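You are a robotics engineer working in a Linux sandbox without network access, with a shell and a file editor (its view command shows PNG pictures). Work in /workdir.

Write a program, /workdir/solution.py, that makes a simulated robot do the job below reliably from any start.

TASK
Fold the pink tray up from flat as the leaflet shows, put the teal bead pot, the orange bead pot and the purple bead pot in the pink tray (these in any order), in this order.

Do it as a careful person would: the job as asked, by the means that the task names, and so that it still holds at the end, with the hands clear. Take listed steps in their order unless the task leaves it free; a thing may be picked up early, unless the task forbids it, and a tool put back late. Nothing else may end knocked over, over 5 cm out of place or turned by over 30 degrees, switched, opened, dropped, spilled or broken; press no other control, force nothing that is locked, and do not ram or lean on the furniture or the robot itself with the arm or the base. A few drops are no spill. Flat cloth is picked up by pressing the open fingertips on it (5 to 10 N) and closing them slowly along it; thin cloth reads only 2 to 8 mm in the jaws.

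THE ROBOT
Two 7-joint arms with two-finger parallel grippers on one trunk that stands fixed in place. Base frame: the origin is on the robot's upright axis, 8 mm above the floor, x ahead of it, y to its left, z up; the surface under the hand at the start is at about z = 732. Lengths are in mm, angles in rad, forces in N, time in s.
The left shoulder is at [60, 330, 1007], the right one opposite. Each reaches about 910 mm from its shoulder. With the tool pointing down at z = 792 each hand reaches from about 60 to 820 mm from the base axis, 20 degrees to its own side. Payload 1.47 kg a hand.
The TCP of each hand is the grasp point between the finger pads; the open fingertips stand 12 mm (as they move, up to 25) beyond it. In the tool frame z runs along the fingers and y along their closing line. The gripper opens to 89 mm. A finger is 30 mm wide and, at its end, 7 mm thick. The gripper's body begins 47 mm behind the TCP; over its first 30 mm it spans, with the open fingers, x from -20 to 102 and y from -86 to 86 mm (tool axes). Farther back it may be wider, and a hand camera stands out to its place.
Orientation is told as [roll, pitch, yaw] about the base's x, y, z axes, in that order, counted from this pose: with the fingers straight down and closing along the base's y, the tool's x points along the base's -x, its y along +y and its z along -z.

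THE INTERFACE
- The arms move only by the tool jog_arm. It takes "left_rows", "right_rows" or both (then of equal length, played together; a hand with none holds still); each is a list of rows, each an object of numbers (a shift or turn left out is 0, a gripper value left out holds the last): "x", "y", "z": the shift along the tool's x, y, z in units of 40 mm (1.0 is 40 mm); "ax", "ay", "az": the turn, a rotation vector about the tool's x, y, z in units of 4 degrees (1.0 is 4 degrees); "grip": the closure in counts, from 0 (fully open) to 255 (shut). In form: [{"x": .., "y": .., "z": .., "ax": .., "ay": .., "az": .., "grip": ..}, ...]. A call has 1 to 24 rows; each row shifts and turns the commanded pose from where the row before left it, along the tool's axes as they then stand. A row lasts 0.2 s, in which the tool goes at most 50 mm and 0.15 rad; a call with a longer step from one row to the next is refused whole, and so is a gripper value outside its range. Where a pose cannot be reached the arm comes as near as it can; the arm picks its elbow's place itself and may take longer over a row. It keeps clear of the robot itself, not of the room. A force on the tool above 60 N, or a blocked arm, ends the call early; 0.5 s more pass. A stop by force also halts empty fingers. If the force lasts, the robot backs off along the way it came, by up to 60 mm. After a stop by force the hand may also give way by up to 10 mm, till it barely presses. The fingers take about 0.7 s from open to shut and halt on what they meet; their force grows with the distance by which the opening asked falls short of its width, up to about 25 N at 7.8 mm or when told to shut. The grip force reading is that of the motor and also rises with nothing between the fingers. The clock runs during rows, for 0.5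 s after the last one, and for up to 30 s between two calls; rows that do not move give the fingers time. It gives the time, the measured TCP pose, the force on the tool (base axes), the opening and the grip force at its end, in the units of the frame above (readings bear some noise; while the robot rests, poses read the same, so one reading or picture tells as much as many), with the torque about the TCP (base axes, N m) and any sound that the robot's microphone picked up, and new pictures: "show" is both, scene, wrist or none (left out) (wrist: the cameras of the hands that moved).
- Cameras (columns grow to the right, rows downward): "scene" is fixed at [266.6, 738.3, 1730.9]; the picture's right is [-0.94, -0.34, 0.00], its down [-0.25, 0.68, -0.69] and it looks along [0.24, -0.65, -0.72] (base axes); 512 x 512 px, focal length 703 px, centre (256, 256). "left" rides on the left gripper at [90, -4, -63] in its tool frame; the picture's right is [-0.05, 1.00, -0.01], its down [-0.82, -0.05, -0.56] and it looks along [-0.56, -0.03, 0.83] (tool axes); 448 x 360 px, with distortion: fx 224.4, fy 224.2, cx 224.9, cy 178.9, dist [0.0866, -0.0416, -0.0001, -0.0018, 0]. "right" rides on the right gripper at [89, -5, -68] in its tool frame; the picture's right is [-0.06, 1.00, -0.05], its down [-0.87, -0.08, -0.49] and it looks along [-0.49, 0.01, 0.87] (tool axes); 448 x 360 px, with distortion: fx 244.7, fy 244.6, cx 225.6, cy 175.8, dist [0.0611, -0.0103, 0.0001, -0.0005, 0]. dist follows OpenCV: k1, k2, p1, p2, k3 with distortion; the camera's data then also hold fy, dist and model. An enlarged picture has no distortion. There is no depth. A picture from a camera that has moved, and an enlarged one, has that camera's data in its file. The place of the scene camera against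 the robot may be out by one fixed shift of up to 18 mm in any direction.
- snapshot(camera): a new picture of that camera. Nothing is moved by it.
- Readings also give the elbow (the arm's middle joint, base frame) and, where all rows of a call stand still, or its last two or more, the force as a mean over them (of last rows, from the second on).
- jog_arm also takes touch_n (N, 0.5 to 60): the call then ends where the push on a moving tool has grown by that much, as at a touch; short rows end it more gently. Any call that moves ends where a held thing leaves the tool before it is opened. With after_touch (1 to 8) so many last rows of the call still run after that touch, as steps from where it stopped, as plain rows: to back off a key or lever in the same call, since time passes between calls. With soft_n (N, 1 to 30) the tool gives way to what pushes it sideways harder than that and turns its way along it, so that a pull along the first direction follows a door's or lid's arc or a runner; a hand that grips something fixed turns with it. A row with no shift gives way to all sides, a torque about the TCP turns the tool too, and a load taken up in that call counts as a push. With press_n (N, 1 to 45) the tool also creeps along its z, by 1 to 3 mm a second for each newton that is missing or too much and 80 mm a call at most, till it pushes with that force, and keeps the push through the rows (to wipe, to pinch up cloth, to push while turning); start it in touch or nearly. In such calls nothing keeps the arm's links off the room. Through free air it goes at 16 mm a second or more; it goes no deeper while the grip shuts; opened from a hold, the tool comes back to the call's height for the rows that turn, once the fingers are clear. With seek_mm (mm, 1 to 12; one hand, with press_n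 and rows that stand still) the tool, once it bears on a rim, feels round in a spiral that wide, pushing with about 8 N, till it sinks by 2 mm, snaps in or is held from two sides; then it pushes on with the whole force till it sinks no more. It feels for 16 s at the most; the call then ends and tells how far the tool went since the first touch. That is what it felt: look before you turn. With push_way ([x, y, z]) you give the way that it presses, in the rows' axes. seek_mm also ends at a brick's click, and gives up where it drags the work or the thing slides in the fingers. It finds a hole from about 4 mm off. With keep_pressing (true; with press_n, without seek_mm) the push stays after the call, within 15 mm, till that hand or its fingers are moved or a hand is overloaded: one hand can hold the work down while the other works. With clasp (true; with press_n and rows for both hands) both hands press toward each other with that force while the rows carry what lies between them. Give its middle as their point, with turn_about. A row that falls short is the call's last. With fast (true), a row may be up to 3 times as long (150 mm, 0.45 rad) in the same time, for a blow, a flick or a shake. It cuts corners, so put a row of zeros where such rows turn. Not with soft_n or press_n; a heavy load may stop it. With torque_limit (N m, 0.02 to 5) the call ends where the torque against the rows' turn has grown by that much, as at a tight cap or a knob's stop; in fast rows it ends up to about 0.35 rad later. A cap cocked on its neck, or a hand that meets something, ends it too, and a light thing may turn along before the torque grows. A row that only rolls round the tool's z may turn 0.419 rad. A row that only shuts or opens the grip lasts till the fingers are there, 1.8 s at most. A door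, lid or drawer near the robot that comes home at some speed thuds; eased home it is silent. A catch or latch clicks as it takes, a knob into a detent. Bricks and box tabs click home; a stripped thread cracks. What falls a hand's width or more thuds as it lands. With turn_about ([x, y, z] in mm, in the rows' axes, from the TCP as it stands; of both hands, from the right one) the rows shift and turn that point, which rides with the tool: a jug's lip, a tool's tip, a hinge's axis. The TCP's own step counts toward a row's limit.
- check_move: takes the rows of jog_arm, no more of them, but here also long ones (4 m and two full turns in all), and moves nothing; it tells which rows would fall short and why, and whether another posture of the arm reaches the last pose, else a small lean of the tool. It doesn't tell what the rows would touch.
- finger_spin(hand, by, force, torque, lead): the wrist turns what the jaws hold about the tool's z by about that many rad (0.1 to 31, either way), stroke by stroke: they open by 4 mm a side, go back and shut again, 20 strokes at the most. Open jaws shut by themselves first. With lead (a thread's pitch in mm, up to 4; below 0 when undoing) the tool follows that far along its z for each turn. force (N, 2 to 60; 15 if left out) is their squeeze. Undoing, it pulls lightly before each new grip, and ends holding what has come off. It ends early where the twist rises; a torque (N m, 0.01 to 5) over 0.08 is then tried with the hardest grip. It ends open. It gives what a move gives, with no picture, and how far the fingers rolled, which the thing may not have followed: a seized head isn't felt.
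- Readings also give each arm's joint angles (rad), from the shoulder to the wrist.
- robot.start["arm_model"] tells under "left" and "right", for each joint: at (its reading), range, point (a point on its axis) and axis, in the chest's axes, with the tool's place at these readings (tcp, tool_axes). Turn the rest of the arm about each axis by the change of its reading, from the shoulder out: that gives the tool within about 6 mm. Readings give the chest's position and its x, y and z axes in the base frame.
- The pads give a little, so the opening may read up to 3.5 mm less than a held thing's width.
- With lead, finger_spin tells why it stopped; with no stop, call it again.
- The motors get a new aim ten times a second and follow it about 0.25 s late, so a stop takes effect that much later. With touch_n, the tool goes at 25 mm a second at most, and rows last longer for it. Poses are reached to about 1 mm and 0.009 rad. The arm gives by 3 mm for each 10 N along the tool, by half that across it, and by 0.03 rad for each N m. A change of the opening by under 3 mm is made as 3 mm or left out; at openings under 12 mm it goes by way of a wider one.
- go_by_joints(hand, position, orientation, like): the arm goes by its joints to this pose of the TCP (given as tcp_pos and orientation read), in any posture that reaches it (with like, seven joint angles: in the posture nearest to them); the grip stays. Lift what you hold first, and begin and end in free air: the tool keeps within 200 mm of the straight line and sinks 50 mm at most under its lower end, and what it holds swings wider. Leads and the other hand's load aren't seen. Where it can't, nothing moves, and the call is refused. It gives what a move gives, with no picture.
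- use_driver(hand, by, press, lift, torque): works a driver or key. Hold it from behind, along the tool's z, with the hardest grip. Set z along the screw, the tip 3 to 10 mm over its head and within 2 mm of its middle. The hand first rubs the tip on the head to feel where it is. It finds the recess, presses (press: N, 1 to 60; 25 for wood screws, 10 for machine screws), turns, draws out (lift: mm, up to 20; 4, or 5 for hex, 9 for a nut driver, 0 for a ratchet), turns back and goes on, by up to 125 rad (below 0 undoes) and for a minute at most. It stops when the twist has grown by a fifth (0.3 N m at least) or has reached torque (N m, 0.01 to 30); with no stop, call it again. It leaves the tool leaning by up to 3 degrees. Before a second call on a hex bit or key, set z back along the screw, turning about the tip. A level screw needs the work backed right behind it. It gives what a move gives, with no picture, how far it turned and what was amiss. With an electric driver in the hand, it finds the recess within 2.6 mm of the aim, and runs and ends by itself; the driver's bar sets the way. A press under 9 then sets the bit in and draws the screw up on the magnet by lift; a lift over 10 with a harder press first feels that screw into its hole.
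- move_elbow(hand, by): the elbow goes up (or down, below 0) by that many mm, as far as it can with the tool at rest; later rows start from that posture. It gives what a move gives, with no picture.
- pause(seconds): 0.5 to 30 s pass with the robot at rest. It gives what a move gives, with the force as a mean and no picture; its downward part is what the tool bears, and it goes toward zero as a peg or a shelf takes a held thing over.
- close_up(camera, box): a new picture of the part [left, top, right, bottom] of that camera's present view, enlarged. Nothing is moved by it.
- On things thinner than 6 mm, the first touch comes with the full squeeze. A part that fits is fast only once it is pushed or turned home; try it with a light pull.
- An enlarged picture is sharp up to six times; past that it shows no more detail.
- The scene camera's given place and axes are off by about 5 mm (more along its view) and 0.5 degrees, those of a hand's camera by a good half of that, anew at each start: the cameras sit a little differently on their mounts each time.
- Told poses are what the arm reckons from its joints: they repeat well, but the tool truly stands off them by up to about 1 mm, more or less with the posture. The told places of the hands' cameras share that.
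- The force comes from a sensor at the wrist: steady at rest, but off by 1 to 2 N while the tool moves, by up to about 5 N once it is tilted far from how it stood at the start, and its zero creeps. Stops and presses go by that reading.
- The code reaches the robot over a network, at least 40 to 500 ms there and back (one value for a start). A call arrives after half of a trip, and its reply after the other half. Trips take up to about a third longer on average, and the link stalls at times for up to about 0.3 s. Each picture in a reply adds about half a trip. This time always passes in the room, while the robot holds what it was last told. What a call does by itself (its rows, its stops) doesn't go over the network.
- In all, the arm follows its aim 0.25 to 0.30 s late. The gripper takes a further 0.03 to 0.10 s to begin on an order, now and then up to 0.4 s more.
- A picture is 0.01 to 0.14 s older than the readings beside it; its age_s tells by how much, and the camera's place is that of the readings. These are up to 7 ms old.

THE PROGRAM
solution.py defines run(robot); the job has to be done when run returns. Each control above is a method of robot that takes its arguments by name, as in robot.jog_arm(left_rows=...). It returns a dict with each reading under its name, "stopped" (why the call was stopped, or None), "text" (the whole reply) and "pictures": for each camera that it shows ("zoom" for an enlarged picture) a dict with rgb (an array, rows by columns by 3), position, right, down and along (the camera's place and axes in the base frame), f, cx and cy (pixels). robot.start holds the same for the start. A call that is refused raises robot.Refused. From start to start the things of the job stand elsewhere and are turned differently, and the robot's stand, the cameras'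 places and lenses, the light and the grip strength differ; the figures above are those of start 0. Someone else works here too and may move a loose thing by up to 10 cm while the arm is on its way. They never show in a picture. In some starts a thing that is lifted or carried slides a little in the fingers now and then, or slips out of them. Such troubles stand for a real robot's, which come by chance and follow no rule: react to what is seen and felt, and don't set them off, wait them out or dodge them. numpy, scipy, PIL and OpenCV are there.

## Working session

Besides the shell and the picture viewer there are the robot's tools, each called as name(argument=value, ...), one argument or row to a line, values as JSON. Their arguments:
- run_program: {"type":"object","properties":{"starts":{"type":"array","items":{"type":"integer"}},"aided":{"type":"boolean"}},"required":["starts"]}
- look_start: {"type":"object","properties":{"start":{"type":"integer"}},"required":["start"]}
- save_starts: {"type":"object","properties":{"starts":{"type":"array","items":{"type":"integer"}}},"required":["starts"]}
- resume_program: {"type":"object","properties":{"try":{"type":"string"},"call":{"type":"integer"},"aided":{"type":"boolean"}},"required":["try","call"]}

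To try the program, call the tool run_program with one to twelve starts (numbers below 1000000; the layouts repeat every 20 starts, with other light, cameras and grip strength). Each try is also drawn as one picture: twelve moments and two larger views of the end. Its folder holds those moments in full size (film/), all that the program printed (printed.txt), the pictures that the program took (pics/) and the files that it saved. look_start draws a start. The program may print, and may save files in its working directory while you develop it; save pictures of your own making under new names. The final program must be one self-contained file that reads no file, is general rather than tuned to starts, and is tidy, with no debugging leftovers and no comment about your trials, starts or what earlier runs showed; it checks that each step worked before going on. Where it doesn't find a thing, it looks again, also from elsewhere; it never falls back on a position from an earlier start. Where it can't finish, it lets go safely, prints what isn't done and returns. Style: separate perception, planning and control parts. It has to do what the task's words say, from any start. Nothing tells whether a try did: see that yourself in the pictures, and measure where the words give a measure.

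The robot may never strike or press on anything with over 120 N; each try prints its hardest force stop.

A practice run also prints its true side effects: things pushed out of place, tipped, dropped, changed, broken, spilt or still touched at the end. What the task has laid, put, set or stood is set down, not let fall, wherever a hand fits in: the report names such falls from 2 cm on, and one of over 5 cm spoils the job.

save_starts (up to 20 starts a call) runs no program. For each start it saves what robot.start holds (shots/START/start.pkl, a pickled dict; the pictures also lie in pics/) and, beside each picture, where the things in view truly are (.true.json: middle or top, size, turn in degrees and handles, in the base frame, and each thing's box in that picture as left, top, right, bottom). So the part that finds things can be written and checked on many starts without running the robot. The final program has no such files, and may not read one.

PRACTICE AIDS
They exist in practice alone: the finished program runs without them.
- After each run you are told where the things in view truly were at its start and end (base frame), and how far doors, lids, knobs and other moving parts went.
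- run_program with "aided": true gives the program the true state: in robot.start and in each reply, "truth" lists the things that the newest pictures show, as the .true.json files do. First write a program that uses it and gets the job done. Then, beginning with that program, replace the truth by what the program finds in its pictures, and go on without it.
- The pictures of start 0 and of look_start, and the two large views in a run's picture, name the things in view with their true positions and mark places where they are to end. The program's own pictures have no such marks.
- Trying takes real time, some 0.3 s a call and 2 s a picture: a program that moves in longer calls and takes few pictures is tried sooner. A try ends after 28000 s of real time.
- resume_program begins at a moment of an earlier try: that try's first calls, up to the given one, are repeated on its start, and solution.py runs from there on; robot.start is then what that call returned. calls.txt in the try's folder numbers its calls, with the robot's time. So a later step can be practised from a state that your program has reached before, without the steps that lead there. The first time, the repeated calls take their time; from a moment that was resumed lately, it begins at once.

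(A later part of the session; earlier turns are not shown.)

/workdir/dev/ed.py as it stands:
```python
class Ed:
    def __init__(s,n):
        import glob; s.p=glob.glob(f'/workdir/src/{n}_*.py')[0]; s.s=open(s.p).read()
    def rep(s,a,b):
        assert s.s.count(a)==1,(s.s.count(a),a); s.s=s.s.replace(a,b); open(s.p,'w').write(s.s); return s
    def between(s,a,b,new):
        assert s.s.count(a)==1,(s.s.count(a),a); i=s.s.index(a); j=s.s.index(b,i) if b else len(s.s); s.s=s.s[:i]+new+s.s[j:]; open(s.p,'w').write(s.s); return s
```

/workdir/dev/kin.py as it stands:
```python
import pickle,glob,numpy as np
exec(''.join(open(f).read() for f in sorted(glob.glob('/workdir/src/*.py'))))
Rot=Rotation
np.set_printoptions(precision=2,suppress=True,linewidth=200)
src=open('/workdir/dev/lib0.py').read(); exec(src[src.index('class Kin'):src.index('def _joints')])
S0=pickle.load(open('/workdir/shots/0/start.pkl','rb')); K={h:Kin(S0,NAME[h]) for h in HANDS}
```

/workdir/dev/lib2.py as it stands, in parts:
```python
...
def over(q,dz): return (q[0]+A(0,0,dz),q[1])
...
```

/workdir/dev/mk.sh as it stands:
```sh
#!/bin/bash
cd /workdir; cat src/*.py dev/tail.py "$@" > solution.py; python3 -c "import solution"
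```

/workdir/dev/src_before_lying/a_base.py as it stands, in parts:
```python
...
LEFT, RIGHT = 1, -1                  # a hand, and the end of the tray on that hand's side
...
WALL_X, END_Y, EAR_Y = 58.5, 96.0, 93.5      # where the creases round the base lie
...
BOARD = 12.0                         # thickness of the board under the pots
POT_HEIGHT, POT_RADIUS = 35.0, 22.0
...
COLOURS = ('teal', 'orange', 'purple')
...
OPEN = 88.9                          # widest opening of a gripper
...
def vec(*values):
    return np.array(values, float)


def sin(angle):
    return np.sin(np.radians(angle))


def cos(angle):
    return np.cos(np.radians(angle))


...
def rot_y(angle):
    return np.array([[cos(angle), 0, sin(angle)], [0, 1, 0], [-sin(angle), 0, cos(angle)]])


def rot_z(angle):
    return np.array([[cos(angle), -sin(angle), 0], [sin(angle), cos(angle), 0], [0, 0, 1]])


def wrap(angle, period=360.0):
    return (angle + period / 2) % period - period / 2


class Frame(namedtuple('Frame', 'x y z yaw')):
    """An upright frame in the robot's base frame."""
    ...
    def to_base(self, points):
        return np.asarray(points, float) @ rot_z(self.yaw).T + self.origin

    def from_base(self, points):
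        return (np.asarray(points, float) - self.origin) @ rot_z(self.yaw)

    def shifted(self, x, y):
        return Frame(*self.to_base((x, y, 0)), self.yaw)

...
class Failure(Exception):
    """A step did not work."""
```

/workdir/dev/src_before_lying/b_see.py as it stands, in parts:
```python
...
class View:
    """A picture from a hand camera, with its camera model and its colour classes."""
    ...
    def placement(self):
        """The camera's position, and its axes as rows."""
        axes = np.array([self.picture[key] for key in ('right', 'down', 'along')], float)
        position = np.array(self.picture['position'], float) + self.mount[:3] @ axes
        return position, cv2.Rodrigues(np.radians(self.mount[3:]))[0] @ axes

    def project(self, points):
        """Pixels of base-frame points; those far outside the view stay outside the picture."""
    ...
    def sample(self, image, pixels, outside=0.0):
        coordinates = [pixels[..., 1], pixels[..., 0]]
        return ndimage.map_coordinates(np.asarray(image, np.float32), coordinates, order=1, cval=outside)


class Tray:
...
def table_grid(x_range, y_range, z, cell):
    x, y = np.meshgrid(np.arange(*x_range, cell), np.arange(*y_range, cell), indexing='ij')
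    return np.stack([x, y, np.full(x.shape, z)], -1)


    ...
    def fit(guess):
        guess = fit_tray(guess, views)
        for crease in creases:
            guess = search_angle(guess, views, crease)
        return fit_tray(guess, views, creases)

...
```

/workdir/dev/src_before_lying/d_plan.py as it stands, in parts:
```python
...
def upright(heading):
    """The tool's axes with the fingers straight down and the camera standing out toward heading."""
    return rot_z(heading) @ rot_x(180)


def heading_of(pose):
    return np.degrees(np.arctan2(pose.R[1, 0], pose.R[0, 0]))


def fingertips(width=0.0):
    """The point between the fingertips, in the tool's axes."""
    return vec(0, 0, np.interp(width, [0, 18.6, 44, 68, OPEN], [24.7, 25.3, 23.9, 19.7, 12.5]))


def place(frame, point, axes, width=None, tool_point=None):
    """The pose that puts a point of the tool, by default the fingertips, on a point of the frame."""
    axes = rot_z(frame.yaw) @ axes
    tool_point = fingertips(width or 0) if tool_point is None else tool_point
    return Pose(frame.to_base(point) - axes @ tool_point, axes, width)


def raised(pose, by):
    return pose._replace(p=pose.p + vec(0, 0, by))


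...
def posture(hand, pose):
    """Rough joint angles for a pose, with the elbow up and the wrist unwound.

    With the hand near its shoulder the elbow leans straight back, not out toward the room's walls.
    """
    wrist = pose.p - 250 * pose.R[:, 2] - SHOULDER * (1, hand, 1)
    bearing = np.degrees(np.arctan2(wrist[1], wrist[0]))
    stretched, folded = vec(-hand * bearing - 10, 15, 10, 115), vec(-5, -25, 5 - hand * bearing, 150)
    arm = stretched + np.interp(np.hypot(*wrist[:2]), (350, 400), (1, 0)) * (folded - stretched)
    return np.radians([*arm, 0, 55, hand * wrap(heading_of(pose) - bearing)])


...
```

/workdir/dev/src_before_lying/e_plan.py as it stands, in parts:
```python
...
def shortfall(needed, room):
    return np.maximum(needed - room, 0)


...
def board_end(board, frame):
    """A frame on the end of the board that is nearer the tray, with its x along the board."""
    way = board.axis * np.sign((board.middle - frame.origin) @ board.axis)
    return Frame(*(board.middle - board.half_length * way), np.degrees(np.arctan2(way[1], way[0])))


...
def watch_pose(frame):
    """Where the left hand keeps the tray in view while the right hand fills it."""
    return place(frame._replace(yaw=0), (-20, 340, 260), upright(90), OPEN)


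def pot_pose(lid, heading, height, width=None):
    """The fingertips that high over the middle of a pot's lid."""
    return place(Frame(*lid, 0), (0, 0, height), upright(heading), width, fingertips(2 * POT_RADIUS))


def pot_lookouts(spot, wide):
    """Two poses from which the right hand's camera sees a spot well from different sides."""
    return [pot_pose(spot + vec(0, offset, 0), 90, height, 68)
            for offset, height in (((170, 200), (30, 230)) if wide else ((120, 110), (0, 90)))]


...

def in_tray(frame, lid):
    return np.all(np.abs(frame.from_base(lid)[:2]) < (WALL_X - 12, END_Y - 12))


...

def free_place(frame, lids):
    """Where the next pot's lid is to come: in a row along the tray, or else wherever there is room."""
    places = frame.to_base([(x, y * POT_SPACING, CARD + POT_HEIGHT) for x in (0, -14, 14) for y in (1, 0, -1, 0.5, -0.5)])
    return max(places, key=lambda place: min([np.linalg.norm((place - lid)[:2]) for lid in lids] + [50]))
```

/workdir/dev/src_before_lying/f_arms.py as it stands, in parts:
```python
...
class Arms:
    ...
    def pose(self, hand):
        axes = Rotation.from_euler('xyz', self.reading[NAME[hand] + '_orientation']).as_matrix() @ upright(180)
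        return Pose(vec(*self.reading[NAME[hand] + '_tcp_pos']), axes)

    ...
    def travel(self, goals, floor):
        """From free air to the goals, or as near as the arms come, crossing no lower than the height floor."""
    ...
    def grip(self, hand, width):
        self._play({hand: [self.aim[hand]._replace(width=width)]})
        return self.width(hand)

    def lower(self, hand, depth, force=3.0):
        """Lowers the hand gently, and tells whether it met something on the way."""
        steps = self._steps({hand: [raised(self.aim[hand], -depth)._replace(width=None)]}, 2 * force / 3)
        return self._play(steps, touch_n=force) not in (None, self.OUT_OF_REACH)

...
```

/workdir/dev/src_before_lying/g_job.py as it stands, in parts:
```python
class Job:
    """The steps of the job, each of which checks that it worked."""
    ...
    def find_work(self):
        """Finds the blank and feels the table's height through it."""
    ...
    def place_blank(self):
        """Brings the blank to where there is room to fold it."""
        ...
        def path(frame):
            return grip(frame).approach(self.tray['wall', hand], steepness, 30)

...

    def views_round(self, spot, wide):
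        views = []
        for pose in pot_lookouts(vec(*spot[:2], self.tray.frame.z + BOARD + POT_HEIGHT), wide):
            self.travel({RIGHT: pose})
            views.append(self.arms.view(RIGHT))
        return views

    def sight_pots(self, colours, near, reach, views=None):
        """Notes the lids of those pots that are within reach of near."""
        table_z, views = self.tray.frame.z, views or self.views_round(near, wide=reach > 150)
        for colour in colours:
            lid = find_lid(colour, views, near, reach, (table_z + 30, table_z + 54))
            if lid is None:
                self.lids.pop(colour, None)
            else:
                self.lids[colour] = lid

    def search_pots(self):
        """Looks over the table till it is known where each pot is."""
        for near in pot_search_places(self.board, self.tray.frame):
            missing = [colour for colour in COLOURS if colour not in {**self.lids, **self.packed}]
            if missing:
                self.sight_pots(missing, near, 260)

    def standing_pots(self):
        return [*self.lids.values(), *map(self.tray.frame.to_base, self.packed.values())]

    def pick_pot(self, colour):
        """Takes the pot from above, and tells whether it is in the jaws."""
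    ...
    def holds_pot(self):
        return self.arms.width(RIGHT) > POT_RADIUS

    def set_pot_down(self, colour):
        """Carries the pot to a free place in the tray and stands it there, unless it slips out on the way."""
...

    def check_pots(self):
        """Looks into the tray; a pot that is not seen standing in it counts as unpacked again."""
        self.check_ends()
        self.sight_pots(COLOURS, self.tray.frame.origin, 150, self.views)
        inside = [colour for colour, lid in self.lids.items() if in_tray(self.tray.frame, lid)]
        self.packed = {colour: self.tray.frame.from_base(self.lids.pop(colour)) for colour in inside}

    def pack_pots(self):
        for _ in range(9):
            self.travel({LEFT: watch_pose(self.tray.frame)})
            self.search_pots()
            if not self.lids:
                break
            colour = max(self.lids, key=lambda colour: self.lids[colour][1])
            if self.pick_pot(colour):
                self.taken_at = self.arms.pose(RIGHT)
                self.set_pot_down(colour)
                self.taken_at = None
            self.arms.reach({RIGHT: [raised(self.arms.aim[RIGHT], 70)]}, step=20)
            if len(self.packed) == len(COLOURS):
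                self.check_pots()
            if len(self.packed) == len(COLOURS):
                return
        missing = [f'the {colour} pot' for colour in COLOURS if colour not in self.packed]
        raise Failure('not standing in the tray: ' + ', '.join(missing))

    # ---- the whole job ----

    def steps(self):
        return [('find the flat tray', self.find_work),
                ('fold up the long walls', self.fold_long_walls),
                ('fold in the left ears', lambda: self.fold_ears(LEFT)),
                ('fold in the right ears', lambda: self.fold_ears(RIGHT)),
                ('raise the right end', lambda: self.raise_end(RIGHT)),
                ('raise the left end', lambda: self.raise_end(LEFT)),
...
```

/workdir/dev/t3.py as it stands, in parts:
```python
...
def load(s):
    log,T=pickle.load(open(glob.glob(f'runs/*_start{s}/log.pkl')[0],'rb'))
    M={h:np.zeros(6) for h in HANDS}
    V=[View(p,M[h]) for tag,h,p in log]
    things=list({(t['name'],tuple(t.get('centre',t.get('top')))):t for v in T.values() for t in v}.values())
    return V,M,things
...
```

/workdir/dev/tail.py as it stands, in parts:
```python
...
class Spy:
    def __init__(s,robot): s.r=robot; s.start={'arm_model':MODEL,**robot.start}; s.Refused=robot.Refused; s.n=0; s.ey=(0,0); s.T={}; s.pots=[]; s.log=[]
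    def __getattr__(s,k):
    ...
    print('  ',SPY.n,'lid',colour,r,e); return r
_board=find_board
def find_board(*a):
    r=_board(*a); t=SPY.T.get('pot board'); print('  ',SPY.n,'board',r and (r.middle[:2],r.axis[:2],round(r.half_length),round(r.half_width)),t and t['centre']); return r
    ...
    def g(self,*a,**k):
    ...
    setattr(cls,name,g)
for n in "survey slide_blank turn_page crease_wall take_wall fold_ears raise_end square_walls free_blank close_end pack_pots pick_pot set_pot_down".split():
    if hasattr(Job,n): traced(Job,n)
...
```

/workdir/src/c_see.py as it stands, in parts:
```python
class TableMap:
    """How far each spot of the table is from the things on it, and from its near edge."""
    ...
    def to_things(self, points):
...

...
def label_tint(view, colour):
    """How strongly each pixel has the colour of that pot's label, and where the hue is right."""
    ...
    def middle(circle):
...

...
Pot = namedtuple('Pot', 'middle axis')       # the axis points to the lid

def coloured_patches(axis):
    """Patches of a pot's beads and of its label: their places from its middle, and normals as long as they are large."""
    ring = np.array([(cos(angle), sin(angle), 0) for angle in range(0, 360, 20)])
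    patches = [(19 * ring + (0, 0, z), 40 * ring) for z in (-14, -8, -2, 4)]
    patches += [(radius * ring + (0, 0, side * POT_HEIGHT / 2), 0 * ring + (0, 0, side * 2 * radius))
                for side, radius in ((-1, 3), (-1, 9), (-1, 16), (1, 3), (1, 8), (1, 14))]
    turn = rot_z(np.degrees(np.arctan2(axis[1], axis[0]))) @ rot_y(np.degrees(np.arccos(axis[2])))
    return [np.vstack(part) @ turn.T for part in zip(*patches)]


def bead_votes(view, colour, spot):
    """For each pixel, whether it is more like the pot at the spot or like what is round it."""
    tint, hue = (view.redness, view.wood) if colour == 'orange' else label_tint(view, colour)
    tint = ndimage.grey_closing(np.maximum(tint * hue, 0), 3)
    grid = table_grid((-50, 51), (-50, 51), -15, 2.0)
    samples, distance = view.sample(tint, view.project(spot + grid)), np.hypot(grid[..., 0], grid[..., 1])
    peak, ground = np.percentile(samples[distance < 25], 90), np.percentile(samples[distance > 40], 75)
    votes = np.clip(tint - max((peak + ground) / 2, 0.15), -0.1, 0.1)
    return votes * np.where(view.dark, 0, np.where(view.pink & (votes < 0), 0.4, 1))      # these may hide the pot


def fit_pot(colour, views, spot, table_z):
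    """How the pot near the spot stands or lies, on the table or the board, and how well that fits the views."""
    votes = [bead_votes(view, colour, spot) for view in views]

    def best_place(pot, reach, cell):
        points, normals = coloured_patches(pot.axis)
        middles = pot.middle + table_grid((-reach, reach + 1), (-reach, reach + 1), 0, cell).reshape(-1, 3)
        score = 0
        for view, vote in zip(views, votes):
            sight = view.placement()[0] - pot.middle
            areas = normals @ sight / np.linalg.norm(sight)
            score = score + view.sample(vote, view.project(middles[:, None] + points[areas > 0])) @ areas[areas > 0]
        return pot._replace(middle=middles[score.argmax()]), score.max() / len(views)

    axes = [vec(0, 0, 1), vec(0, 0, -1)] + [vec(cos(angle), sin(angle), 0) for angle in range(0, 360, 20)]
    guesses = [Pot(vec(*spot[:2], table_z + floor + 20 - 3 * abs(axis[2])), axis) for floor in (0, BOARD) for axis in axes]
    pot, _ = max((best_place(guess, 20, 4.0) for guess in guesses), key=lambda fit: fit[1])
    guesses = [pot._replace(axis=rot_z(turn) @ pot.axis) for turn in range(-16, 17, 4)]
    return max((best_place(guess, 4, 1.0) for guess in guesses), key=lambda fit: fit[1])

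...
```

```bash
cd /workdir && python3 - <<'EOF'
import sys; sys.path.insert(0,'/workdir/dev')
from ed import Ed
c=Ed('c')
c.between("def coloured_patches(axis):",None,'''def coloured_patches(axis):
    """The patches of a pot that show beads or label: their places from its middle, their normals and their areas."""
    ring = np.array([(cos(angle), sin(angle), 0) for angle in range(0, 360, 15)])
    rings = [(19, z, ring, 30) for z in (-14, -8, -2, 4)]
    rings += [(radius, side * POT_HEIGHT / 2, vec(0, 0, side), 1.5 * radius)
              for side, radius in ((-1, 3), (-1, 9), (-1, 16), (1, 3), (1, 8), (1, 14))]
    turn = rot_z(bearing_of(axis)) @ rot_y(np.degrees(np.arccos(axis[2])))
    return (np.vstack([radius * ring + (0, 0, z) for radius, z, _, _ in rings]) @ turn.T,
            np.vstack([np.broadcast_to(normal, ring.shape) for _, _, normal, _ in rings]) @ turn.T,
            np.repeat([area for *_, area in rings], len(ring)))


def bead_votes(view, colour):
    """From 1 for a pixel of that pot's colour to -1 for one that can neither be the pot nor hide it."""
    tint, hue = (view.redness - 0.22, view.wood) if colour == 'orange' else label_tint(view, colour)
    votes = np.clip((ndimage.grey_closing(tint * hue, 5) - 0.16) / 0.1, -1, 1)
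    return votes * np.where(view.dark, 0, np.where(view.pink & (votes < 0), 0.4, 1))


def fit_pot(votes, views, spot):
    """How the pot near a spot of the table stands or lies, on the table or the board, and how well that fits."""
    def best_place(pot, reach, cell):
        points, normals, areas = coloured_patches(pot.axis)
        middles = pot.middle + table_grid((-reach, reach + 1), (-reach, reach + 1), 0, cell).reshape(-1, 3)
        score = 0
        for view, vote in zip(views, votes):
            sight = view.placement()[0] - pot.middle
            facing = normals @ sight / np.linalg.norm(sight)
            seen = facing > 0.2      # at a flatter angle the clear wall only mirrors the ground
            score = score + view.sample(vote, view.project(middles[:, None] + points[seen])) @ (areas * facing)[seen]
        return pot._replace(middle=middles[score.argmax()]), score.max() / len(views)

    axes = [vec(0, 0, 1), vec(0, 0, -1)] + [vec(cos(angle), sin(angle), 0) for angle in range(0, 360, 20)]
    guesses = [Pot(spot + vec(0, 0, floor + 20 - 3 * abs(axis[2])), axis) for floor in (0, BOARD) for axis in axes]
    pot, _ = max((best_place(guess, 21, 3.0) for guess in guesses), key=lambda fit: fit[1])
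    guesses = [pot._replace(axis=rot_z(turn) @ pot.axis) for turn in range(-16, 17, 4)]
    return max((best_place(guess, 4, 1.0) for guess in guesses), key=lambda fit: fit[1])


def find_pot(colour, views, table, near, reach):
    """That pot within reach of a spot of the table, whichever way up it is; None if it isn't there."""
    votes = [bead_votes(view, colour) for view in views]
    grid = table_grid(near[0] + vec(-reach, reach), near[1] + vec(-reach, reach), near[2] + 30, 2.0)
    cover = sum(view.sample(vote.clip(0), view.project(grid)) for view, vote in zip(views, votes))
    blobs = (ndimage.gaussian_filter(cover, 6) - ndimage.gaussian_filter(cover, 15)) * (table.to_edge(grid) > 10)
    pot, score = fit_pot(votes, views, grid[np.unravel_index(blobs.argmax(), blobs.shape)] - (0, 0, 30))
    return pot if score > 150 else None
''')
Ed('a').rep('''def wrap(angle''','''def bearing_of(way):
    return np.degrees(np.arctan2(way[1], way[0]))


def wrap(angle''')
d=Ed('d')
d.rep("return np.degrees(np.arctan2(pose.R[1, 0], pose.R[0, 0]))","return bearing_of(pose.R[:, 0])")
d.rep("np.degrees(np.arctan2(wrist[1], wrist[0]))","bearing_of(wrist)")
Ed('e').rep("np.degrees(np.arctan2(way[1], way[0]))","bearing_of(way)")
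EOF
cat > dev/l2.py <<'EOF'
exec(open('/workdir/dev/kin.py').read())
import time
np.set_printoptions(precision=1)
class TB:
    def to_edge(s,g): return g[...,0]-265
_f=fit_pot
def fit_pot(*a):
    global SC
    r=_f(*a); SC=r[1]; return r
for run,calls,z in (('072_start198',(324,332,353,361,379),736.3),('072_start161',(351,359,379,399,417,425),741.3)):
    log=pickle.load(open(f'runs/{run}/views.pkl','rb'))
    for l in log:
        if l[0]=='lid' and l[1] in calls:
            V=[View(p,m) for p,m in l[4]]; col=l[2]; t=time.time()
            pot=find_pot(col,V,TB(),vec(*l[3][0][:2],z),l[3][1])
            print(l[1],col,pot and '%s %s'%pot,round(SC),round(time.time()-t,1))
EOF
python3 dev/l2.py
```

```text
324 teal [ 296.8 -184.9  765.3] [0. 0. 1.] 447 0.2
324 orange [ 389.8 -174.9  765.3] [0. 0. 1.] 201 0.2
324 purple [ 479.8 -205.9  756.3] [ 1.  -0.1  0. ] 429 0.2
332 orange [ 389.5 -173.8  765.3] [0. 0. 1.] 684 0.2
353 orange [406.8   9.1 756.3] [-1.   0.1  0. ] 157 0.1
361 orange None 46 0.2
379 orange None 31 0.1
351 teal [ 451.6 -105.   770.3] [0. 0. 1.] 449 0.1
351 orange None -109 0.2
351 purple [ 445.6 -272.   761.3] [-1.   0.3  0. ] 273 0.2
359 teal [ 456.6 -116.6  761.3] [1.  0.3 0. ] 347 0.2
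379 orange None 140 0.1
399 purple [ 447.1 -271.3  761.3] [-1.  -0.2  0. ] 363 0.1
417 purple [ 440.6 -143.   773.3] [ 1.  -0.1  0. ] 431 0.1
425 purple [ 440.2 -151.4  761.3] [ 1.  -0.1  0. ] 571 0.1
```

```bash
cd /workdir && python3 - <<'EOF'
import sys; sys.path.insert(0,'/workdir/dev')
from ed import Ed
e=Ed('e')
e.between("def in_tray(frame, lid):","def free_place",'''def beyond_walls(frame, points):
    """How far points lie outside the folded tray; below zero, inside it."""
    return (np.abs(frame.from_base(points)[..., :2]) - (WALL_X, END_Y)).max(axis=-1)


def in_tray(frame, lid):
    return beyond_walls(frame, lid) < -12


def pot_heading(lid, others, frame, headings=(90, 105, 75, 120, 60, 135, 45, 30, 15, 0)):
    """The hand's heading for a pot, at which the fingers come down well away from other pots and the tray."""
    def room(heading):
        fingers = lid + np.array([(x, y, 0) for x in (-15, 0, 15) for y in (-42, -28, 28, 42)]) @ upright(heading).T
        to_walls = beyond_walls(frame, fingers)
        to_pots = [np.linalg.norm((fingers - other)[:, :2], axis=1).min() - POT_RADIUS for other in others]
        return min(18, *to_pots, *(-to_walls if in_tray(frame, lid) else to_walls))
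    return max(headings, key=room)


''')
e.s=e.s.rstrip('\n')+'''


def pot_circuit(spot, height):
    """Poses from which the right hand's camera sees a spot of the table from three sides."""
    return [pot_pose(spot, heading, height, OPEN) for heading in (-70, 50, 170)]


def righting_place(table, frame):
    """A spot beside the tray with room for the right hand to tip a fallen pot onto its foot."""
    def cost(spot):
        fingers = spot + np.array([(x, y, 0) for x in (-25, 25) for y in (-42, 0, 42)])
        body = spot + np.array([(-65, -85, 0), (-65, 85, 0), (135, -30, 0), (135, 30, 0)])
        return (3 * shortfall(5, table.to_things(fingers)).max() + shortfall(0, table.to_things(body)).max()
                + 3 * shortfall(20, table.to_edge(fingers)).max()
                + 3 * shortfall(5, beyond_walls(frame, np.vstack([fingers, body]))).max()
                + 0.1 * np.linalg.norm(frame.from_base(spot) - (0, -185, 0)))
    return min(frame.to_base(table_grid((-100, 101), (-240, -139), 0, 10.0).reshape(-1, 3)), key=cost)


def laying_path(pot, berth, others, frame):
    """Takes a fallen pot across or by its faces, and brings it over the berth with its lid away from the robot."""
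    bearing = bearing_of(pot.axis)
    heading = pot_heading(pot.middle, others, frame, [wrap(bearing + turn - 70, 180) + 70 for turn in (0, 90)])
    return [pot_pose(pot.middle, heading, -8), pot_pose(vec(*pot.middle[:2], frame.z), heading, 70),
            pot_pose(berth, heading - bearing, 70)]


def tipping_path(pot):
    """Takes a pot across with the hand leaning one way, and leans it the other way, so that its far side comes up."""
    frame, pads = Frame(*pot.middle, bearing_of(pot.axis)), fingertips(2 * POT_RADIUS) - (0, 0, 6)
    return [place(frame, (0, 0, lift), rot_y(-lean) @ upright(0), None, pads)
            for lean, lift in ((-28, 0), (-28, 20), (55, 20))]

'''
open(e.p,'w').write(e.s)
g=Ed('g')
g.between("    def views_round(self, spot, wide):","    def sight_pots",'''    def views_from(self, poses):
        views = []
        for pose in poses:
            self.travel({RIGHT: pose})
            views.append(self.arms.view(RIGHT))
        return views

    def views_round(self, spot, wide):
        return self.views_from(pot_lookouts(vec(*spot[:2], self.tray.frame.z + BOARD + POT_HEIGHT), wide))

''')
g.between("    def check_pots(self):","    def check_pots(self):",'''    def shift_pot(self, path):
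        """Takes a pot at the path's first pose, and puts it down under the last."""
        self.travel({RIGHT: raised(path[0], 55)._replace(width=64)})
        if not self.arms.lower(RIGHT, 55, 6) and self.arms.grip(RIGHT, 0) > POT_RADIUS:
            self.arms.reach({RIGHT: path[1:]}, step=15)
            if self.holds_pot():
                self.arms.lower(RIGHT, 70)
            self.arms.grip(RIGHT, 64)
        self.arms.reach({RIGHT: [raised(self.arms.aim[RIGHT], 70)]}, step=15)

    def examine_pot(self, colour):
        """How the pot stands or lies, seen from high up and then from close by; None if it isn't found."""
        spot = self.tray.frame.to_base((0, -140, 0))
        for height, reach in ((270, 270), (125, 70)):
            pot = find_pot(colour, self.views_from(pot_circuit(spot, height)), self.table, spot, reach)
            if not pot:
                return None
            spot = vec(*pot.middle[:2], spot[2])
        return pot

    def stand_pot(self, colour):
        """Looks for a pot that got away, and stands it on its foot if it has fallen over."""
        frame = self.tray.frame
        berth = righting_place(self.table, frame)
        for _ in range(6):
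            pot = self.examine_pot(colour)
            if not pot or pot.axis[2] > 0.5:
                return
            ready = np.linalg.norm((pot.middle - berth)[:2]) < 25 and abs(bearing_of(pot.axis)) < 25
            self.shift_pot(tipping_path(pot) if ready else laying_path(pot, berth, self.standing_pots(), frame))

''')
g.between("    def pack_pots(self):","    # ---- the whole job",'''    def pack_pot(self, colour):
        if self.pick_pot(colour):
            self.taken_at = self.arms.pose(RIGHT)
            self.set_pot_down(colour)
            self.taken_at = None
        self.lids.pop(colour, None)
        self.arms.reach({RIGHT: [raised(self.arms.aim[RIGHT], 70)]}, step=20)

    def pack_pots(self):
        missing = COLOURS
        for _ in range(9):
            self.travel({LEFT: watch_pose(self.tray.frame)})
            self.search_pots()
            colour = max(self.lids, key=lambda colour: self.lids[colour][1], default=missing[0])
            if colour in self.lids:
                self.pack_pot(colour)
            if colour not in self.packed:
                self.stand_pot(colour)
            if len(self.packed) == len(COLOURS):
                self.check_pots()
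            missing = [colour for colour in COLOURS if colour not in self.packed]
            if not missing:
                return
        raise Failure('not standing in the tray: ' + ', '.join(f'the {colour} pot' for colour in missing))

''')
s=open('dev/tail.py').read()
s=s.replace("_board=find_board\n","""_pot=find_pot
LABEL=[None]
def find_pot(colour,views,table,*a):
    r=_pot(colour,views,table,*a); SPY.log.append(('pot',SPY.n,colour,a,[(v.picture,v.mount.copy()) for v in views],SPY.full,LABEL[0],table.inset))
    t=min(SPY.full,key=lambda t:np.linalg.norm((r.middle if r else a[0])-t['centre'])) if SPY.full else None
    print('  ',SPY.n,'pot',colour,r and (str(r.middle),round(r.axis[2]),round(bearing_of(r.axis))),t and (t['centre'],t['foot_top_z'],t['yaw']),LABEL[0]); return r
_board=find_board
""").replace("                s.pots=[","                s.full=[t for t in r.get('truth') or [] if t['name']=='bead pot']\n                s.pots=[").replace("pick_pot set_pot_down","pick_pot set_pot_down stand_pot shift_pot")
open('dev/tail.py','w').write(s)
EOF
cat > dev/x13.py <<'EOF'
def main(robot):
    job=Job(robot); a=job.arms; job.find_work(); job.place_blank(); F=job.tray.frame
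    job.travel({LEFT: watch_pose(F)}); job.search_pots(); rng=np.random.default_rng(int(F.x*10))
    berth=righting_place(job.table,F); print('berth',berth,F)
    def see(col,at,up,b):
        LABEL[0]=(up,round(b)); spot=vec(*at[:2],F.z)+np.r_[rng.uniform(-8,8,2),0]
        find_pot(col,job.views_from(pot_circuit(spot,125)),job.table,spot,70)
        t=min(SPY.full,key=lambda t:np.linalg.norm(spot-t['centre']))
        return Pot(vec(*t['centre']),vec(0,0,up) if up else vec(cos(b),sin(b),0))
    def wide(col):
        spot=F.to_base((0,-140,0)); find_pot(col,job.views_from(pot_circuit(spot,270)),job.table,spot,270)
    def put(pot,at,b,h=None):
        p=laying_path(pot,at,job.standing_pots(),F.shifted(0,900)); p[-1]=p[-1]._replace(R=rot_z(b)@p[-1].R); job.shift_pot(p)
    for col in sorted(job.lids,key=lambda c:-job.lids[c][1]):
        home=vec(*job.lids.pop(col)[:2],F.z)
        pot=see(col,home,1,0); put(pot,berth,0)
        pot=see(col,berth,1,0); job.shift_pot(tipping_path(pot)); robot.snapshot(camera='scene')
        pot=see(col,berth,0,180); wide(col)
        for at in (home,F.to_base((0,-60,0)),berth,home):
            b=rng.uniform(-180,180); put(pot,at,b); pot=see(col,at,0,b)
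        wide(col)
        put(pot,berth,180); pot=see(col,berth,0,180); job.shift_pot(tipping_path(pot._replace(axis=-pot.axis*(1,1,0))))
        pot=see(col,berth,-1,0); put(pot,home,0); pot=see(col,home,-1,0)
        job.lids[col]=pot.middle
EOF
dev/mk.sh dev/x13.py
```

```text
(no output)
```

run_program(
  starts=[165,168,173],
  aided=true,
)

```text
start 165: the program ran to its end; ended at 1357 s after 762 calls; force stops 0; side effects: none; picture: runs/073_start165/film.png
truly, at the start (base frame, mm): pink tray middle [431.0, 145.0, 750.0], turned -62.0 degrees; bead pot middle [317.0, -108.0, 778.0], turned -174.0 degrees; pink tray inside top [434.0, 147.0, 751.0], turned -62.0 degrees; bead pot middle [363.0, -156.0, 778.0], turned -101.0 degrees; bead pot middle [436.0, -188.0, 778.0], turned 134.0 degrees; pot board middle [371.0, -149.0, 755.0], turned -127.0 degrees; pink tray right front ear middle [416.0, 2.0, 750.0], turned to -0.0 degrees (shut 90.0, open 0.0); pink tray right inner wall middle [511.0, -4.0, 750.0], turned to -0.0 degrees (shut 90.0, open 0.0); pink tray right wall top middle [499.0, 18.0, 750.0], turned to -0.0 degrees (shut 90.0, open 0.0); pink tray back wall middle [502.0, 184.0, 750.0], turned to -0.0 degrees (shut 90.0, open 0.0); pink tray right outer wall middle [487.0, 40.0, 750.0], turned to 0.0 degrees (shut 90.0, open 0.0); pink tray left outer wall middle [374.0, 250.0, 750.0], turned to 0.0 degrees (shut 90.0, open 0.0); pink tray front wall middle [359.0, 106.0, 750.0], turned to -0.0 degrees (shut 90.0, open 0.0); pink tray left back ear middle [445.0, 287.0, 750.0], turned to 0.0 degrees (shut 90.0, open 0.0); pink tray left wall top middle [362.0, 272.0, 750.0], turned to -0.0 degrees (shut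 90.0, open 0.0); pink tray left front ear middle [304.0, 212.0, 750.0], turned to -0.0 degrees (shut 90.0, open 0.0)
truly, at the end (base frame, mm): pink tray middle [416.0, 203.0, 750.0], turned -90.0 degrees; bead pot middle [317.0, -108.0, 778.0], turned -9.0 degrees; pink tray inside top [420.0, 203.0, 751.0], turned -90.0 degrees; bead pot middle [363.0, -157.0, 778.0], turned -81.0 degrees; bead pot middle [436.0, -190.0, 778.0], turned 46.0 degrees; pot board middle [371.0, -149.0, 755.0], turned -127.0 degrees; pink tray right inner wall middle [415.0, 33.0, 750.0], turned to 0.0 degrees (shut 90.0, open 0.0); pink tray right wall top middle [415.0, 58.0, 750.0], turned to -0.0 degrees (shut 90.0, open 0.0); wire jig plate middle [699.0, -170.0, 757.0], turned -111.0 degrees; pink tray right outer wall middle [416.0, 84.0, 750.0], turned to -0.0 degrees (shut 90.0, open 0.0); pink tray right back ear middle [496.0, 83.0, 750.0], turned to 0.0 degrees (shut 90.0, open 0.0); pink tray left inner wall middle [418.0, 372.0, 750.0], turned to -0.0 degrees (shut 90.0, open 0.0); pink tray right front ear middle [335.0, 84.0, 750.0], turned to 0.0 degrees (shut 90.0, open 0.0); pink tray left wall top middle [417.0, 347.0, 750.0], turned to -0.0 degrees (shut 90.0, open 0.0); pink tray left outer wall middle [417.0, 322.0, 750.0], turned to 0.0 degrees (shut 90.0, open 0.0); pink tray left front ear middle [337.0, 322.0, 750.0], turned to 0.0 degrees (shut 90.0, open 0.0)
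truly, parts that move: pink tray right front ear turns from 90 (shut) to 0 (open) degrees: -0 at the start, -0 to -0 on the way, 0 at the end; pink tray right inner wall turns from 90 (shut) to 0 (open) degrees: -0 at the start, -0 to 0.1 on the way, 0 at the end; pink tray right wall top turns from 90 (shut) to 0 (open) degrees: -0 at the start, -0 to -0 on the way, -0 at the end; pink tray back wall turns from 90 (shut) to 0 (open) degrees: -0 at the start, -0 to -0 on the way, 0 at the end; pink tray right outer wall turns from 90 (shut) to 0 (open) degrees: 0 at the start, -0.1 to 0 on the way, -0 at the end; pink tray left outer wall turns from 90 (shut) to 0 (open) degrees: 0 at the start, 0 to 0 on the way, 0 at the end; pink tray front wall turns from 90 (shut) to 0 (open) degrees: -0 at the start, -0 to -0 on the way, 0 at the end; pink tray left back ear turns from 90 (shut) to 0 (open) degrees: 0 at the start, 0 to 0 on the way, 0 at the end

start 168: the program ran to its end; ended at 1272 s after 759 calls; force stops 0; side effects: none; picture: runs/073_start168/film.png
truly, at the start (base frame, mm): pink tray middle [440.0, 89.0, 743.0], turned -105.0 degrees; bead pot middle [417.0, -173.0, 773.0], turned -101.0 degrees; pink tray inside top [444.0, 88.0, 744.0], turned -105.0 degrees; bead pot middle [421.0, -241.0, 773.0], turned -143.0 degrees; bead pot middle [405.0, -318.0, 773.0], turned 119.0 degrees; pink tray back wall middle [519.0, 68.0, 743.0], turned to -0.0 degrees (shut 90.0, open 0.0); pink tray left back ear middle [548.0, 183.0, 743.0], turned to 0.0 degrees (shut 90.0, open 0.0); gift tray leaflet middle [710.0, 98.0, 875.0], turned -103.0 degrees; pink tray left outer wall middle [471.0, 204.0, 743.0], turned to 0.0 degrees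 (shut 90.0, open 0.0); pink tray left wall top middle [477.0, 229.0, 743.0], turned to -0.0 degrees (shut 90.0, open 0.0); pink tray front wall middle [361.0, 110.0, 743.0], turned to -0.0 degrees (shut 90.0, open 0.0); pink tray right back ear middle [487.0, -46.0, 743.0], turned to -0.0 degrees (shut 90.0, open 0.0); pink tray left inner wall middle [484.0, 253.0, 743.0], turned to -0.0 degrees (shut 90.0, open 0.0); pink tray right outer wall middle [409.0, -26.0, 743.0], turned to 0.0 degrees (shut 90.0, open 0.0); pink tray left front ear middle [394.0, 225.0, 743.0], turned to -0.0 degrees (shut 90.0, open 0.0); pink tray right wall top middle [403.0, -50.0, 743.0], turned to -0.0 degrees (shut 90.0, open 0.0)
truly, at the end (base frame, mm): pink tray middle [400.0, 126.0, 744.0], turned -89.0 degrees; bead pot middle [418.0, -177.0, 773.0], turned -81.0 degrees; pink tray inside top [404.0, 126.0, 745.0], turned -89.0 degrees; bead pot middle [421.0, -243.0, 773.0], turned -44.0 degrees; bead pot middle [407.0, -321.0, 773.0], turned 63.0 degrees; pot board middle [409.0, -246.0, 749.0], turned -179.0 degrees; bottle of distilled water middle [536.0, -508.0, 838.0], turned 179.0 degrees; pink tray right inner wall middle [403.0, -44.0, 743.0], turned to 0.1 degrees (shut 90.0, open 0.0); pink tray left inner wall middle [397.0, 295.0, 744.0], turned to 0.0 degrees (shut 90.0, open 0.0); pink tray left wall top middle [397.0, 270.0, 743.0], turned to 0.0 degrees (shut 90.0, open 0.0); pink tray right wall top middle [403.0, -19.0, 744.0], turned to -0.1 degrees (shut 90.0, open 0.0); wire jig plate middle [720.0, -299.0, 750.0], turned -124.0 degrees; pink tray left outer wall middle [398.0, 245.0, 743.0], turned to 0.0 degrees (shut 90.0, open 0.0); pink tray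 left front ear middle [318.0, 243.0, 744.0], turned to 0.0 degrees (shut 90.0, open 0.0); pink tray right outer wall middle [402.0, 7.0, 744.0], turned to -0.0 degrees (shut 90.0, open 0.0); pink tray left back ear middle [478.0, 246.0, 744.0], turned to 0.0 degrees (shut 90.0, open 0.0)
truly, parts that move: pink tray back wall turns from 90 (shut) to 0 (open) degrees: -0 at the start, -0 to -0 on the way, 0 at the end; pink tray left back ear turns from 90 (shut) to 0 (open) degrees: 0 at the start, 0 to 0 on the way, 0 at the end; pink tray left outer wall turns from 90 (shut) to 0 (open) degrees: 0 at the start, 0 to 0 on the way, 0 at the end; pink tray left wall top turns from 90 (shut) to 0 (open) degrees: -0 at the start, -0 to -0 on the way, 0 at the end; pink tray front wall turns from 90 (shut) to 0 (open) degrees: -0 at the start, -0 to -0 on the way, 0 at the end; pink tray right back ear turns from 90 (shut) to 0 (open) degrees: -0 at the start, -0 to -0 on the way, 0 at the end; pink tray left inner wall turns from 90 (shut) to 0 (open) degrees: -0 at the start, -0 to -0 on the way, 0 at the end; pink tray right outer wall turns from 90 (shut) to 0 (open) degrees: 0 at the start, 0 to 0 on the way, -0 at the end

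start 173: the program ran to its end; ended at 243 s after 145 calls; force stops 0; side effects: none; picture: runs/073_start173/film.png
truly, at the start (base frame, mm): pink tray middle [530.0, 107.0, 735.0], turned -106.0 degrees; bead pot middle [552.0, -315.0, 762.0], turned 52.0 degrees; pink tray inside top [533.0, 106.0, 736.0], turned -106.0 degrees; bead pot middle [511.0, -233.0, 762.0], turned -14.0 degrees; bead pot middle [470.0, -173.0, 762.0], turned -42.0 degrees; pot board middle [508.0, -239.0, 740.0], turned 27.0 degrees; pink tray front wall middle [451.0, 130.0, 735.0], turned to -0.0 degrees (shut 90.0, open 0.0); pink tray right front ear middle [420.0, 16.0, 735.0], turned to -0.0 degrees (shut 90.0, open 0.0); pink tray right outer wall middle [496.0, -7.0, 735.0], turned to 0.0 degrees (shut 90.0, open 0.0); pink tray right wall top middle [489.0, -31.0, 735.0], turned to -0.0 degrees (shut 90.0, open 0.0); pink tray right inner wall middle [482.0, -55.0, 735.0], turned to -0.0 degrees (shut 90.0, open 0.0); pink tray back wall middle [608.0, 85.0, 735.0], turned to -0.0 degrees (shut 90.0, open 0.0); pink tray right back ear middle [573.0, -29.0, 735.0], turned to -0.0 degrees (shut 90.0, open 0.0); pink tray left front ear middle [486.0, 244.0, 735.0], turned to -0.0 degrees (shut 90.0, open 0.0); pink tray left outer wall middle [563.0, 222.0, 735.0], turned to 0.0 degrees (shut 90.0, open 0.0); pink tray left wall top middle [570.0, 246.0, 735.0], turned to -0.0 degrees (shut 90.0, open 0.0)
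truly, at the end (base frame, mm): pink tray middle [470.0, 136.0, 735.0], turned -90.0 degrees; bead pot middle [552.0, -315.0, 762.0], turned 52.0 degrees; pink tray inside top [474.0, 136.0, 736.0], turned -90.0 degrees; bead pot middle [511.0, -233.0, 762.0], turned -14.0 degrees; bead pot middle [466.0, -175.0, 767.0], turned 125.0 degrees; pot board middle [508.0, -239.0, 740.0], turned 27.0 degrees; pink tray right inner wall middle [471.0, -34.0, 735.0], turned to 0.0 degrees (shut 90.0, open 0.0); pink tray right wall top middle [471.0, -9.0, 735.0], turned to -0.0 degrees (shut 90.0, open 0.0); pink tray right outer wall middle [471.0, 17.0, 735.0], turned to -0.0 degrees (shut 90.0, open 0.0); pink tray right front ear middle [391.0, 16.0, 735.0], turned to 0.0 degrees (shut 90.0, open 0.0); pink tray right back ear middle [551.0, 17.0, 735.0], turned to 0.0 degrees (shut 90.0, open 0.0); pink tray left inner wall middle [469.0, 305.0, 735.0], turned to 0.0 degrees (shut 90.0, open 0.0); pink tray left wall top middle [469.0, 280.0, 735.0], turned to -0.0 degrees (shut 90.0, open 0.0); pink tray front wall middle [389.0, 135.0, 735.0], turned to 0.0 degrees (shut 90.0, open 0.0); pink tray back wall middle [552.0, 136.0, 735.0], turned to 0.0 degrees (shut 90.0, open 0.0); wire jig plate middle [763.0, -322.0, 742.0], turned -79.0 degrees
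truly, parts that move: pink tray front wall turns from 90 (shut) to 0 (open) degrees: -0 at the start, -0 to -0 on the way, 0 at the end; pink tray right front ear turns from 90 (shut) to 0 (open) degrees: -0 at the start, -0 to -0 on the way, 0 at the end; pink tray right outer wall turns from 90 (shut) to 0 (open) degrees: 0 at the start, 0 to 0 on the way, -0 at the end; pink tray right wall top turns from 90 (shut) to 0 (open) degrees: -0 at the start, -0 to -0 on the way, -0 at the end; pink tray right inner wall turns from 90 (shut) to 0 (open) degrees: -0 at the start, -0 to -0 on the way, 0 at the end; pink tray back wall turns from 90 (shut) to 0 (open) degrees: -0 at the start, -0 to -0 on the way, 0 at the end; pink tray right back ear turns from 90 (shut) to 0 (open) degrees: -0 at the start, -0 to -0 on the way, 0 at the end; pink tray left front ear turns from 90 (shut) to 0 (open) degrees: -0 at the start, -0 to -0 on the way, 0 at the end
```

```bash
cd /workdir && grep -hE "STOP|SOUND|FAILED|ELBOW|berth" runs/073_*/printed.txt | cut -c1-150; cat > dev/l5.py <<'EOF'
exec(open('/workdir/dev/kin.py').read())
import sys
from multiprocessing import Pool
np.set_printoptions(precision=0)
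_f=fit_pot
def fit_pot(*a):
    global SC
    r=_f(*a); SC=r[1]; return r
L=[(d[-3:],l) for d in sorted(glob.glob('runs/073_*')) for l in pickle.load(open(d+'/views.pkl','rb')) if l[0]=='pot' and l[5]]
def one(i):
    d,l=L[i]; T=TableMap.__new__(TableMap); T.inset=l[7]
    r=find_pot(l[2],[View(p,m) for p,m in l[4]],T,*l[3])
    t=min(l[5],key=lambda t:np.linalg.norm((r.middle if r and l[3][1]>100 else l[3][0])-t['centre']))
    if not r: return (d,l[1],l[2][0],l[3][1],l[6],None,round(SC),t['foot_top_z'])
    return (d,l[1],l[2][0],l[3][1],l[6],(r.middle-t['centre'],round(r.axis[2]),round(wrap(bearing_of(r.axis)-l[6][1]))),round(SC),t['foot_top_z'])
R=Pool(4).map(one,range(len(L)))
ok=[r for r in R if r[5] and (r[3]>100 and np.abs(r[5][0]).max()<20 or np.abs(r[5][0]).max()<4.5 and r[5][1]==r[4][0] and abs(r[5][2])<12)]
for r in R:
    if not any(r is o for o in ok): print(*r[:5],*(r[5] or ['None']),r[6],r[7][0])
print(len(ok),len(R),{c:sorted(r[6] for r in ok if r[2]==c)[:5] for c in 'top'})
EOF
python3 dev/l5.py
```

```text
berth [411.2  24.3 749.2] Frame(x=np.float64(412.7251083310229), y=np.float64(194.25675136780043), z=np.float64(749.199997218821), yaw=np.float64(-0.5
ELBOW (-467, 208)
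berth [402.9 -51.9 742.4] Frame(x=np.float64(399.8890709855764), y=np.float64(128.0499821209465), z=np.float64(742.3999938406615), yaw=np.float64(0.96
ELBOW (-469, 603)
berth [470.8 -43.7 734. ] Frame(x=np.float64(469.90094519779245), y=np.float64(136.31041660308202), z=np.float64(734.000001668166), yaw=np.float64(0.2
  STOP 141 stopped in row 5 (right hand): the arm was blocked (forearm on something outside); the com
  SOUND 141 the right forearm leant on something, up to 16 N
FAILED 141 Failure('a move stopped in row 5 (right hand): the arm was blocked (forearm on something outside); the commanded pose is now the measured o
ELBOW (-534, 141)
165 119 t 70 (0, 180) [10. -2. -2.] 0 -180 499 747.0
165 219 t 70 (0, 156) [ 9. -4.  0.] 0 -168 423 757.0
165 296 t 70 (-1, 0) [ 9. -3.  3.] 0 -12 484 761.0
165 506 o 70 (-1, 0) [8. 2. 1.] 0 24 508 751.0
165 762 p 70 (-1, 0) [ 9. -0.  3.] 0 4 596 761.0
168 272 t 70 (-1, 0) [13. -0. -1.] 0 4 645 744.0
168 293 t 70 (-1, 0) [11. -1.  1.] 0 -4 486 755.0
168 305 o 70 (1, 0) None -143 755.0
168 327 o 70 (1, 0) None -449 744.0
168 461 o 270 (0, 147) None 132 755.0
168 504 o 70 (-1, 0) [ 8.  3. -1.] 0 40 319 744.0
168 525 o 70 (-1, 0) [ -6. -10. -11.] 0 -128 366 755.0
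168 694 p 270 (0, 75) None -16 755.0
168 737 p 70 (-1, 0) [10.  2. -1.] 0 24 711 744.0
168 759 p 70 (-1, 0) [11.  1.  1.] 0 20 460 755.0
61 76 {'t': [356, 400, 408, 466, 494], 'o': [156, 185, 276, 388, 405], 'p': [410, 468, 479, 509, 534]}
```

```bash
cd /workdir && python3 - <<'EOF'
exec(open('/workdir/dev/kin.py').read())
from PIL import Image
np.set_printoptions(precision=0)
for l in pickle.load(open('runs/073_start173/views.pkl','rb')):
    if l[0]=='q' and l[1]>131: print(l[1:4],np.degrees(l[4]),np.array(l[8]),l[7] and np.degrees(l[7]))
cols=[]
LOG={s:pickle.load(open(f'runs/073_start{s}/views.pkl','rb')) for s in (165,168)}
for s,n in ((165,119),(165,219),(165,296),(168,737),(168,504),(168,327),(168,450)):
    l=[l for l in LOG[s] if l[0]=='pot' and l[1]<=n][-1]; c=vec(*l[3][0])+(0,0,25); col=[]
    for p,m in l[4]:
        v=View(p,m); u=v.project(c); d=np.linalg.norm(v.placement()[0]-c); r=42*p['f']/d
        g=lambda a:np.array(Image.fromarray(np.clip(a,0,255).astype(np.uint8)).convert('RGB').crop((u[0]-r,u[1]-r,u[0]+r,u[1]+r)).resize((160,160),Image.BICUBIC))
        col.append(g(p['rgb']))
    col.append(g(bead_votes(v,l[2])*127+127)); cols.append(np.vstack(col))
Image.fromarray(np.hstack(cols)).save('dev/m.png')
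EOF
```

```text
(132, 'jog_arm', -389) [  25.    9.   14.   96.   -2.   75. -130.] [ 471.   -4. 1028.] None
(133, 'go_by_joints', -389) [ 29.  11.   6. 117.  -2.  51.  36.] [471. -45. 884.] [ 25.  11.  10. 117.  -3.  51.  37.]
(134, 'jog_arm', -381) [ 25.  17.  10. 120.  -4.  43.  38.] [471. -45. 829.] None
(135, 'jog_arm', -367) [ 26.  23.   9. 122.  -6.  35.  39.] [471. -45. 774.] None
(136, 'jog_arm', -367) [ 26.  23.   9. 122.  -6.  35.  39.] [471. -45. 774.] None
(137, 'jog_arm', -426) [   0.   10.   25.  131.   -7.   40. -115.] [ 469. -134.  828.] None
(138, 'jog_arm', -479) [ -42.   15.   63.  134.  -20.   41. -175.] [ 469. -173.  829.] None
(139, 'jog_arm', -514) [ -41.   27.   61.  133.  -38.   39. -163.] [ 470. -173.  784.] None
(140, 'jog_arm', -514) [ -41.   27.   61.  133.  -38.   39. -163.] [ 470. -173.  784.] None
(141, 'jog_arm', -534) [ -58.   26.   81.  131.  -35.   50. -164.] [ 470. -172.  848.] None
```

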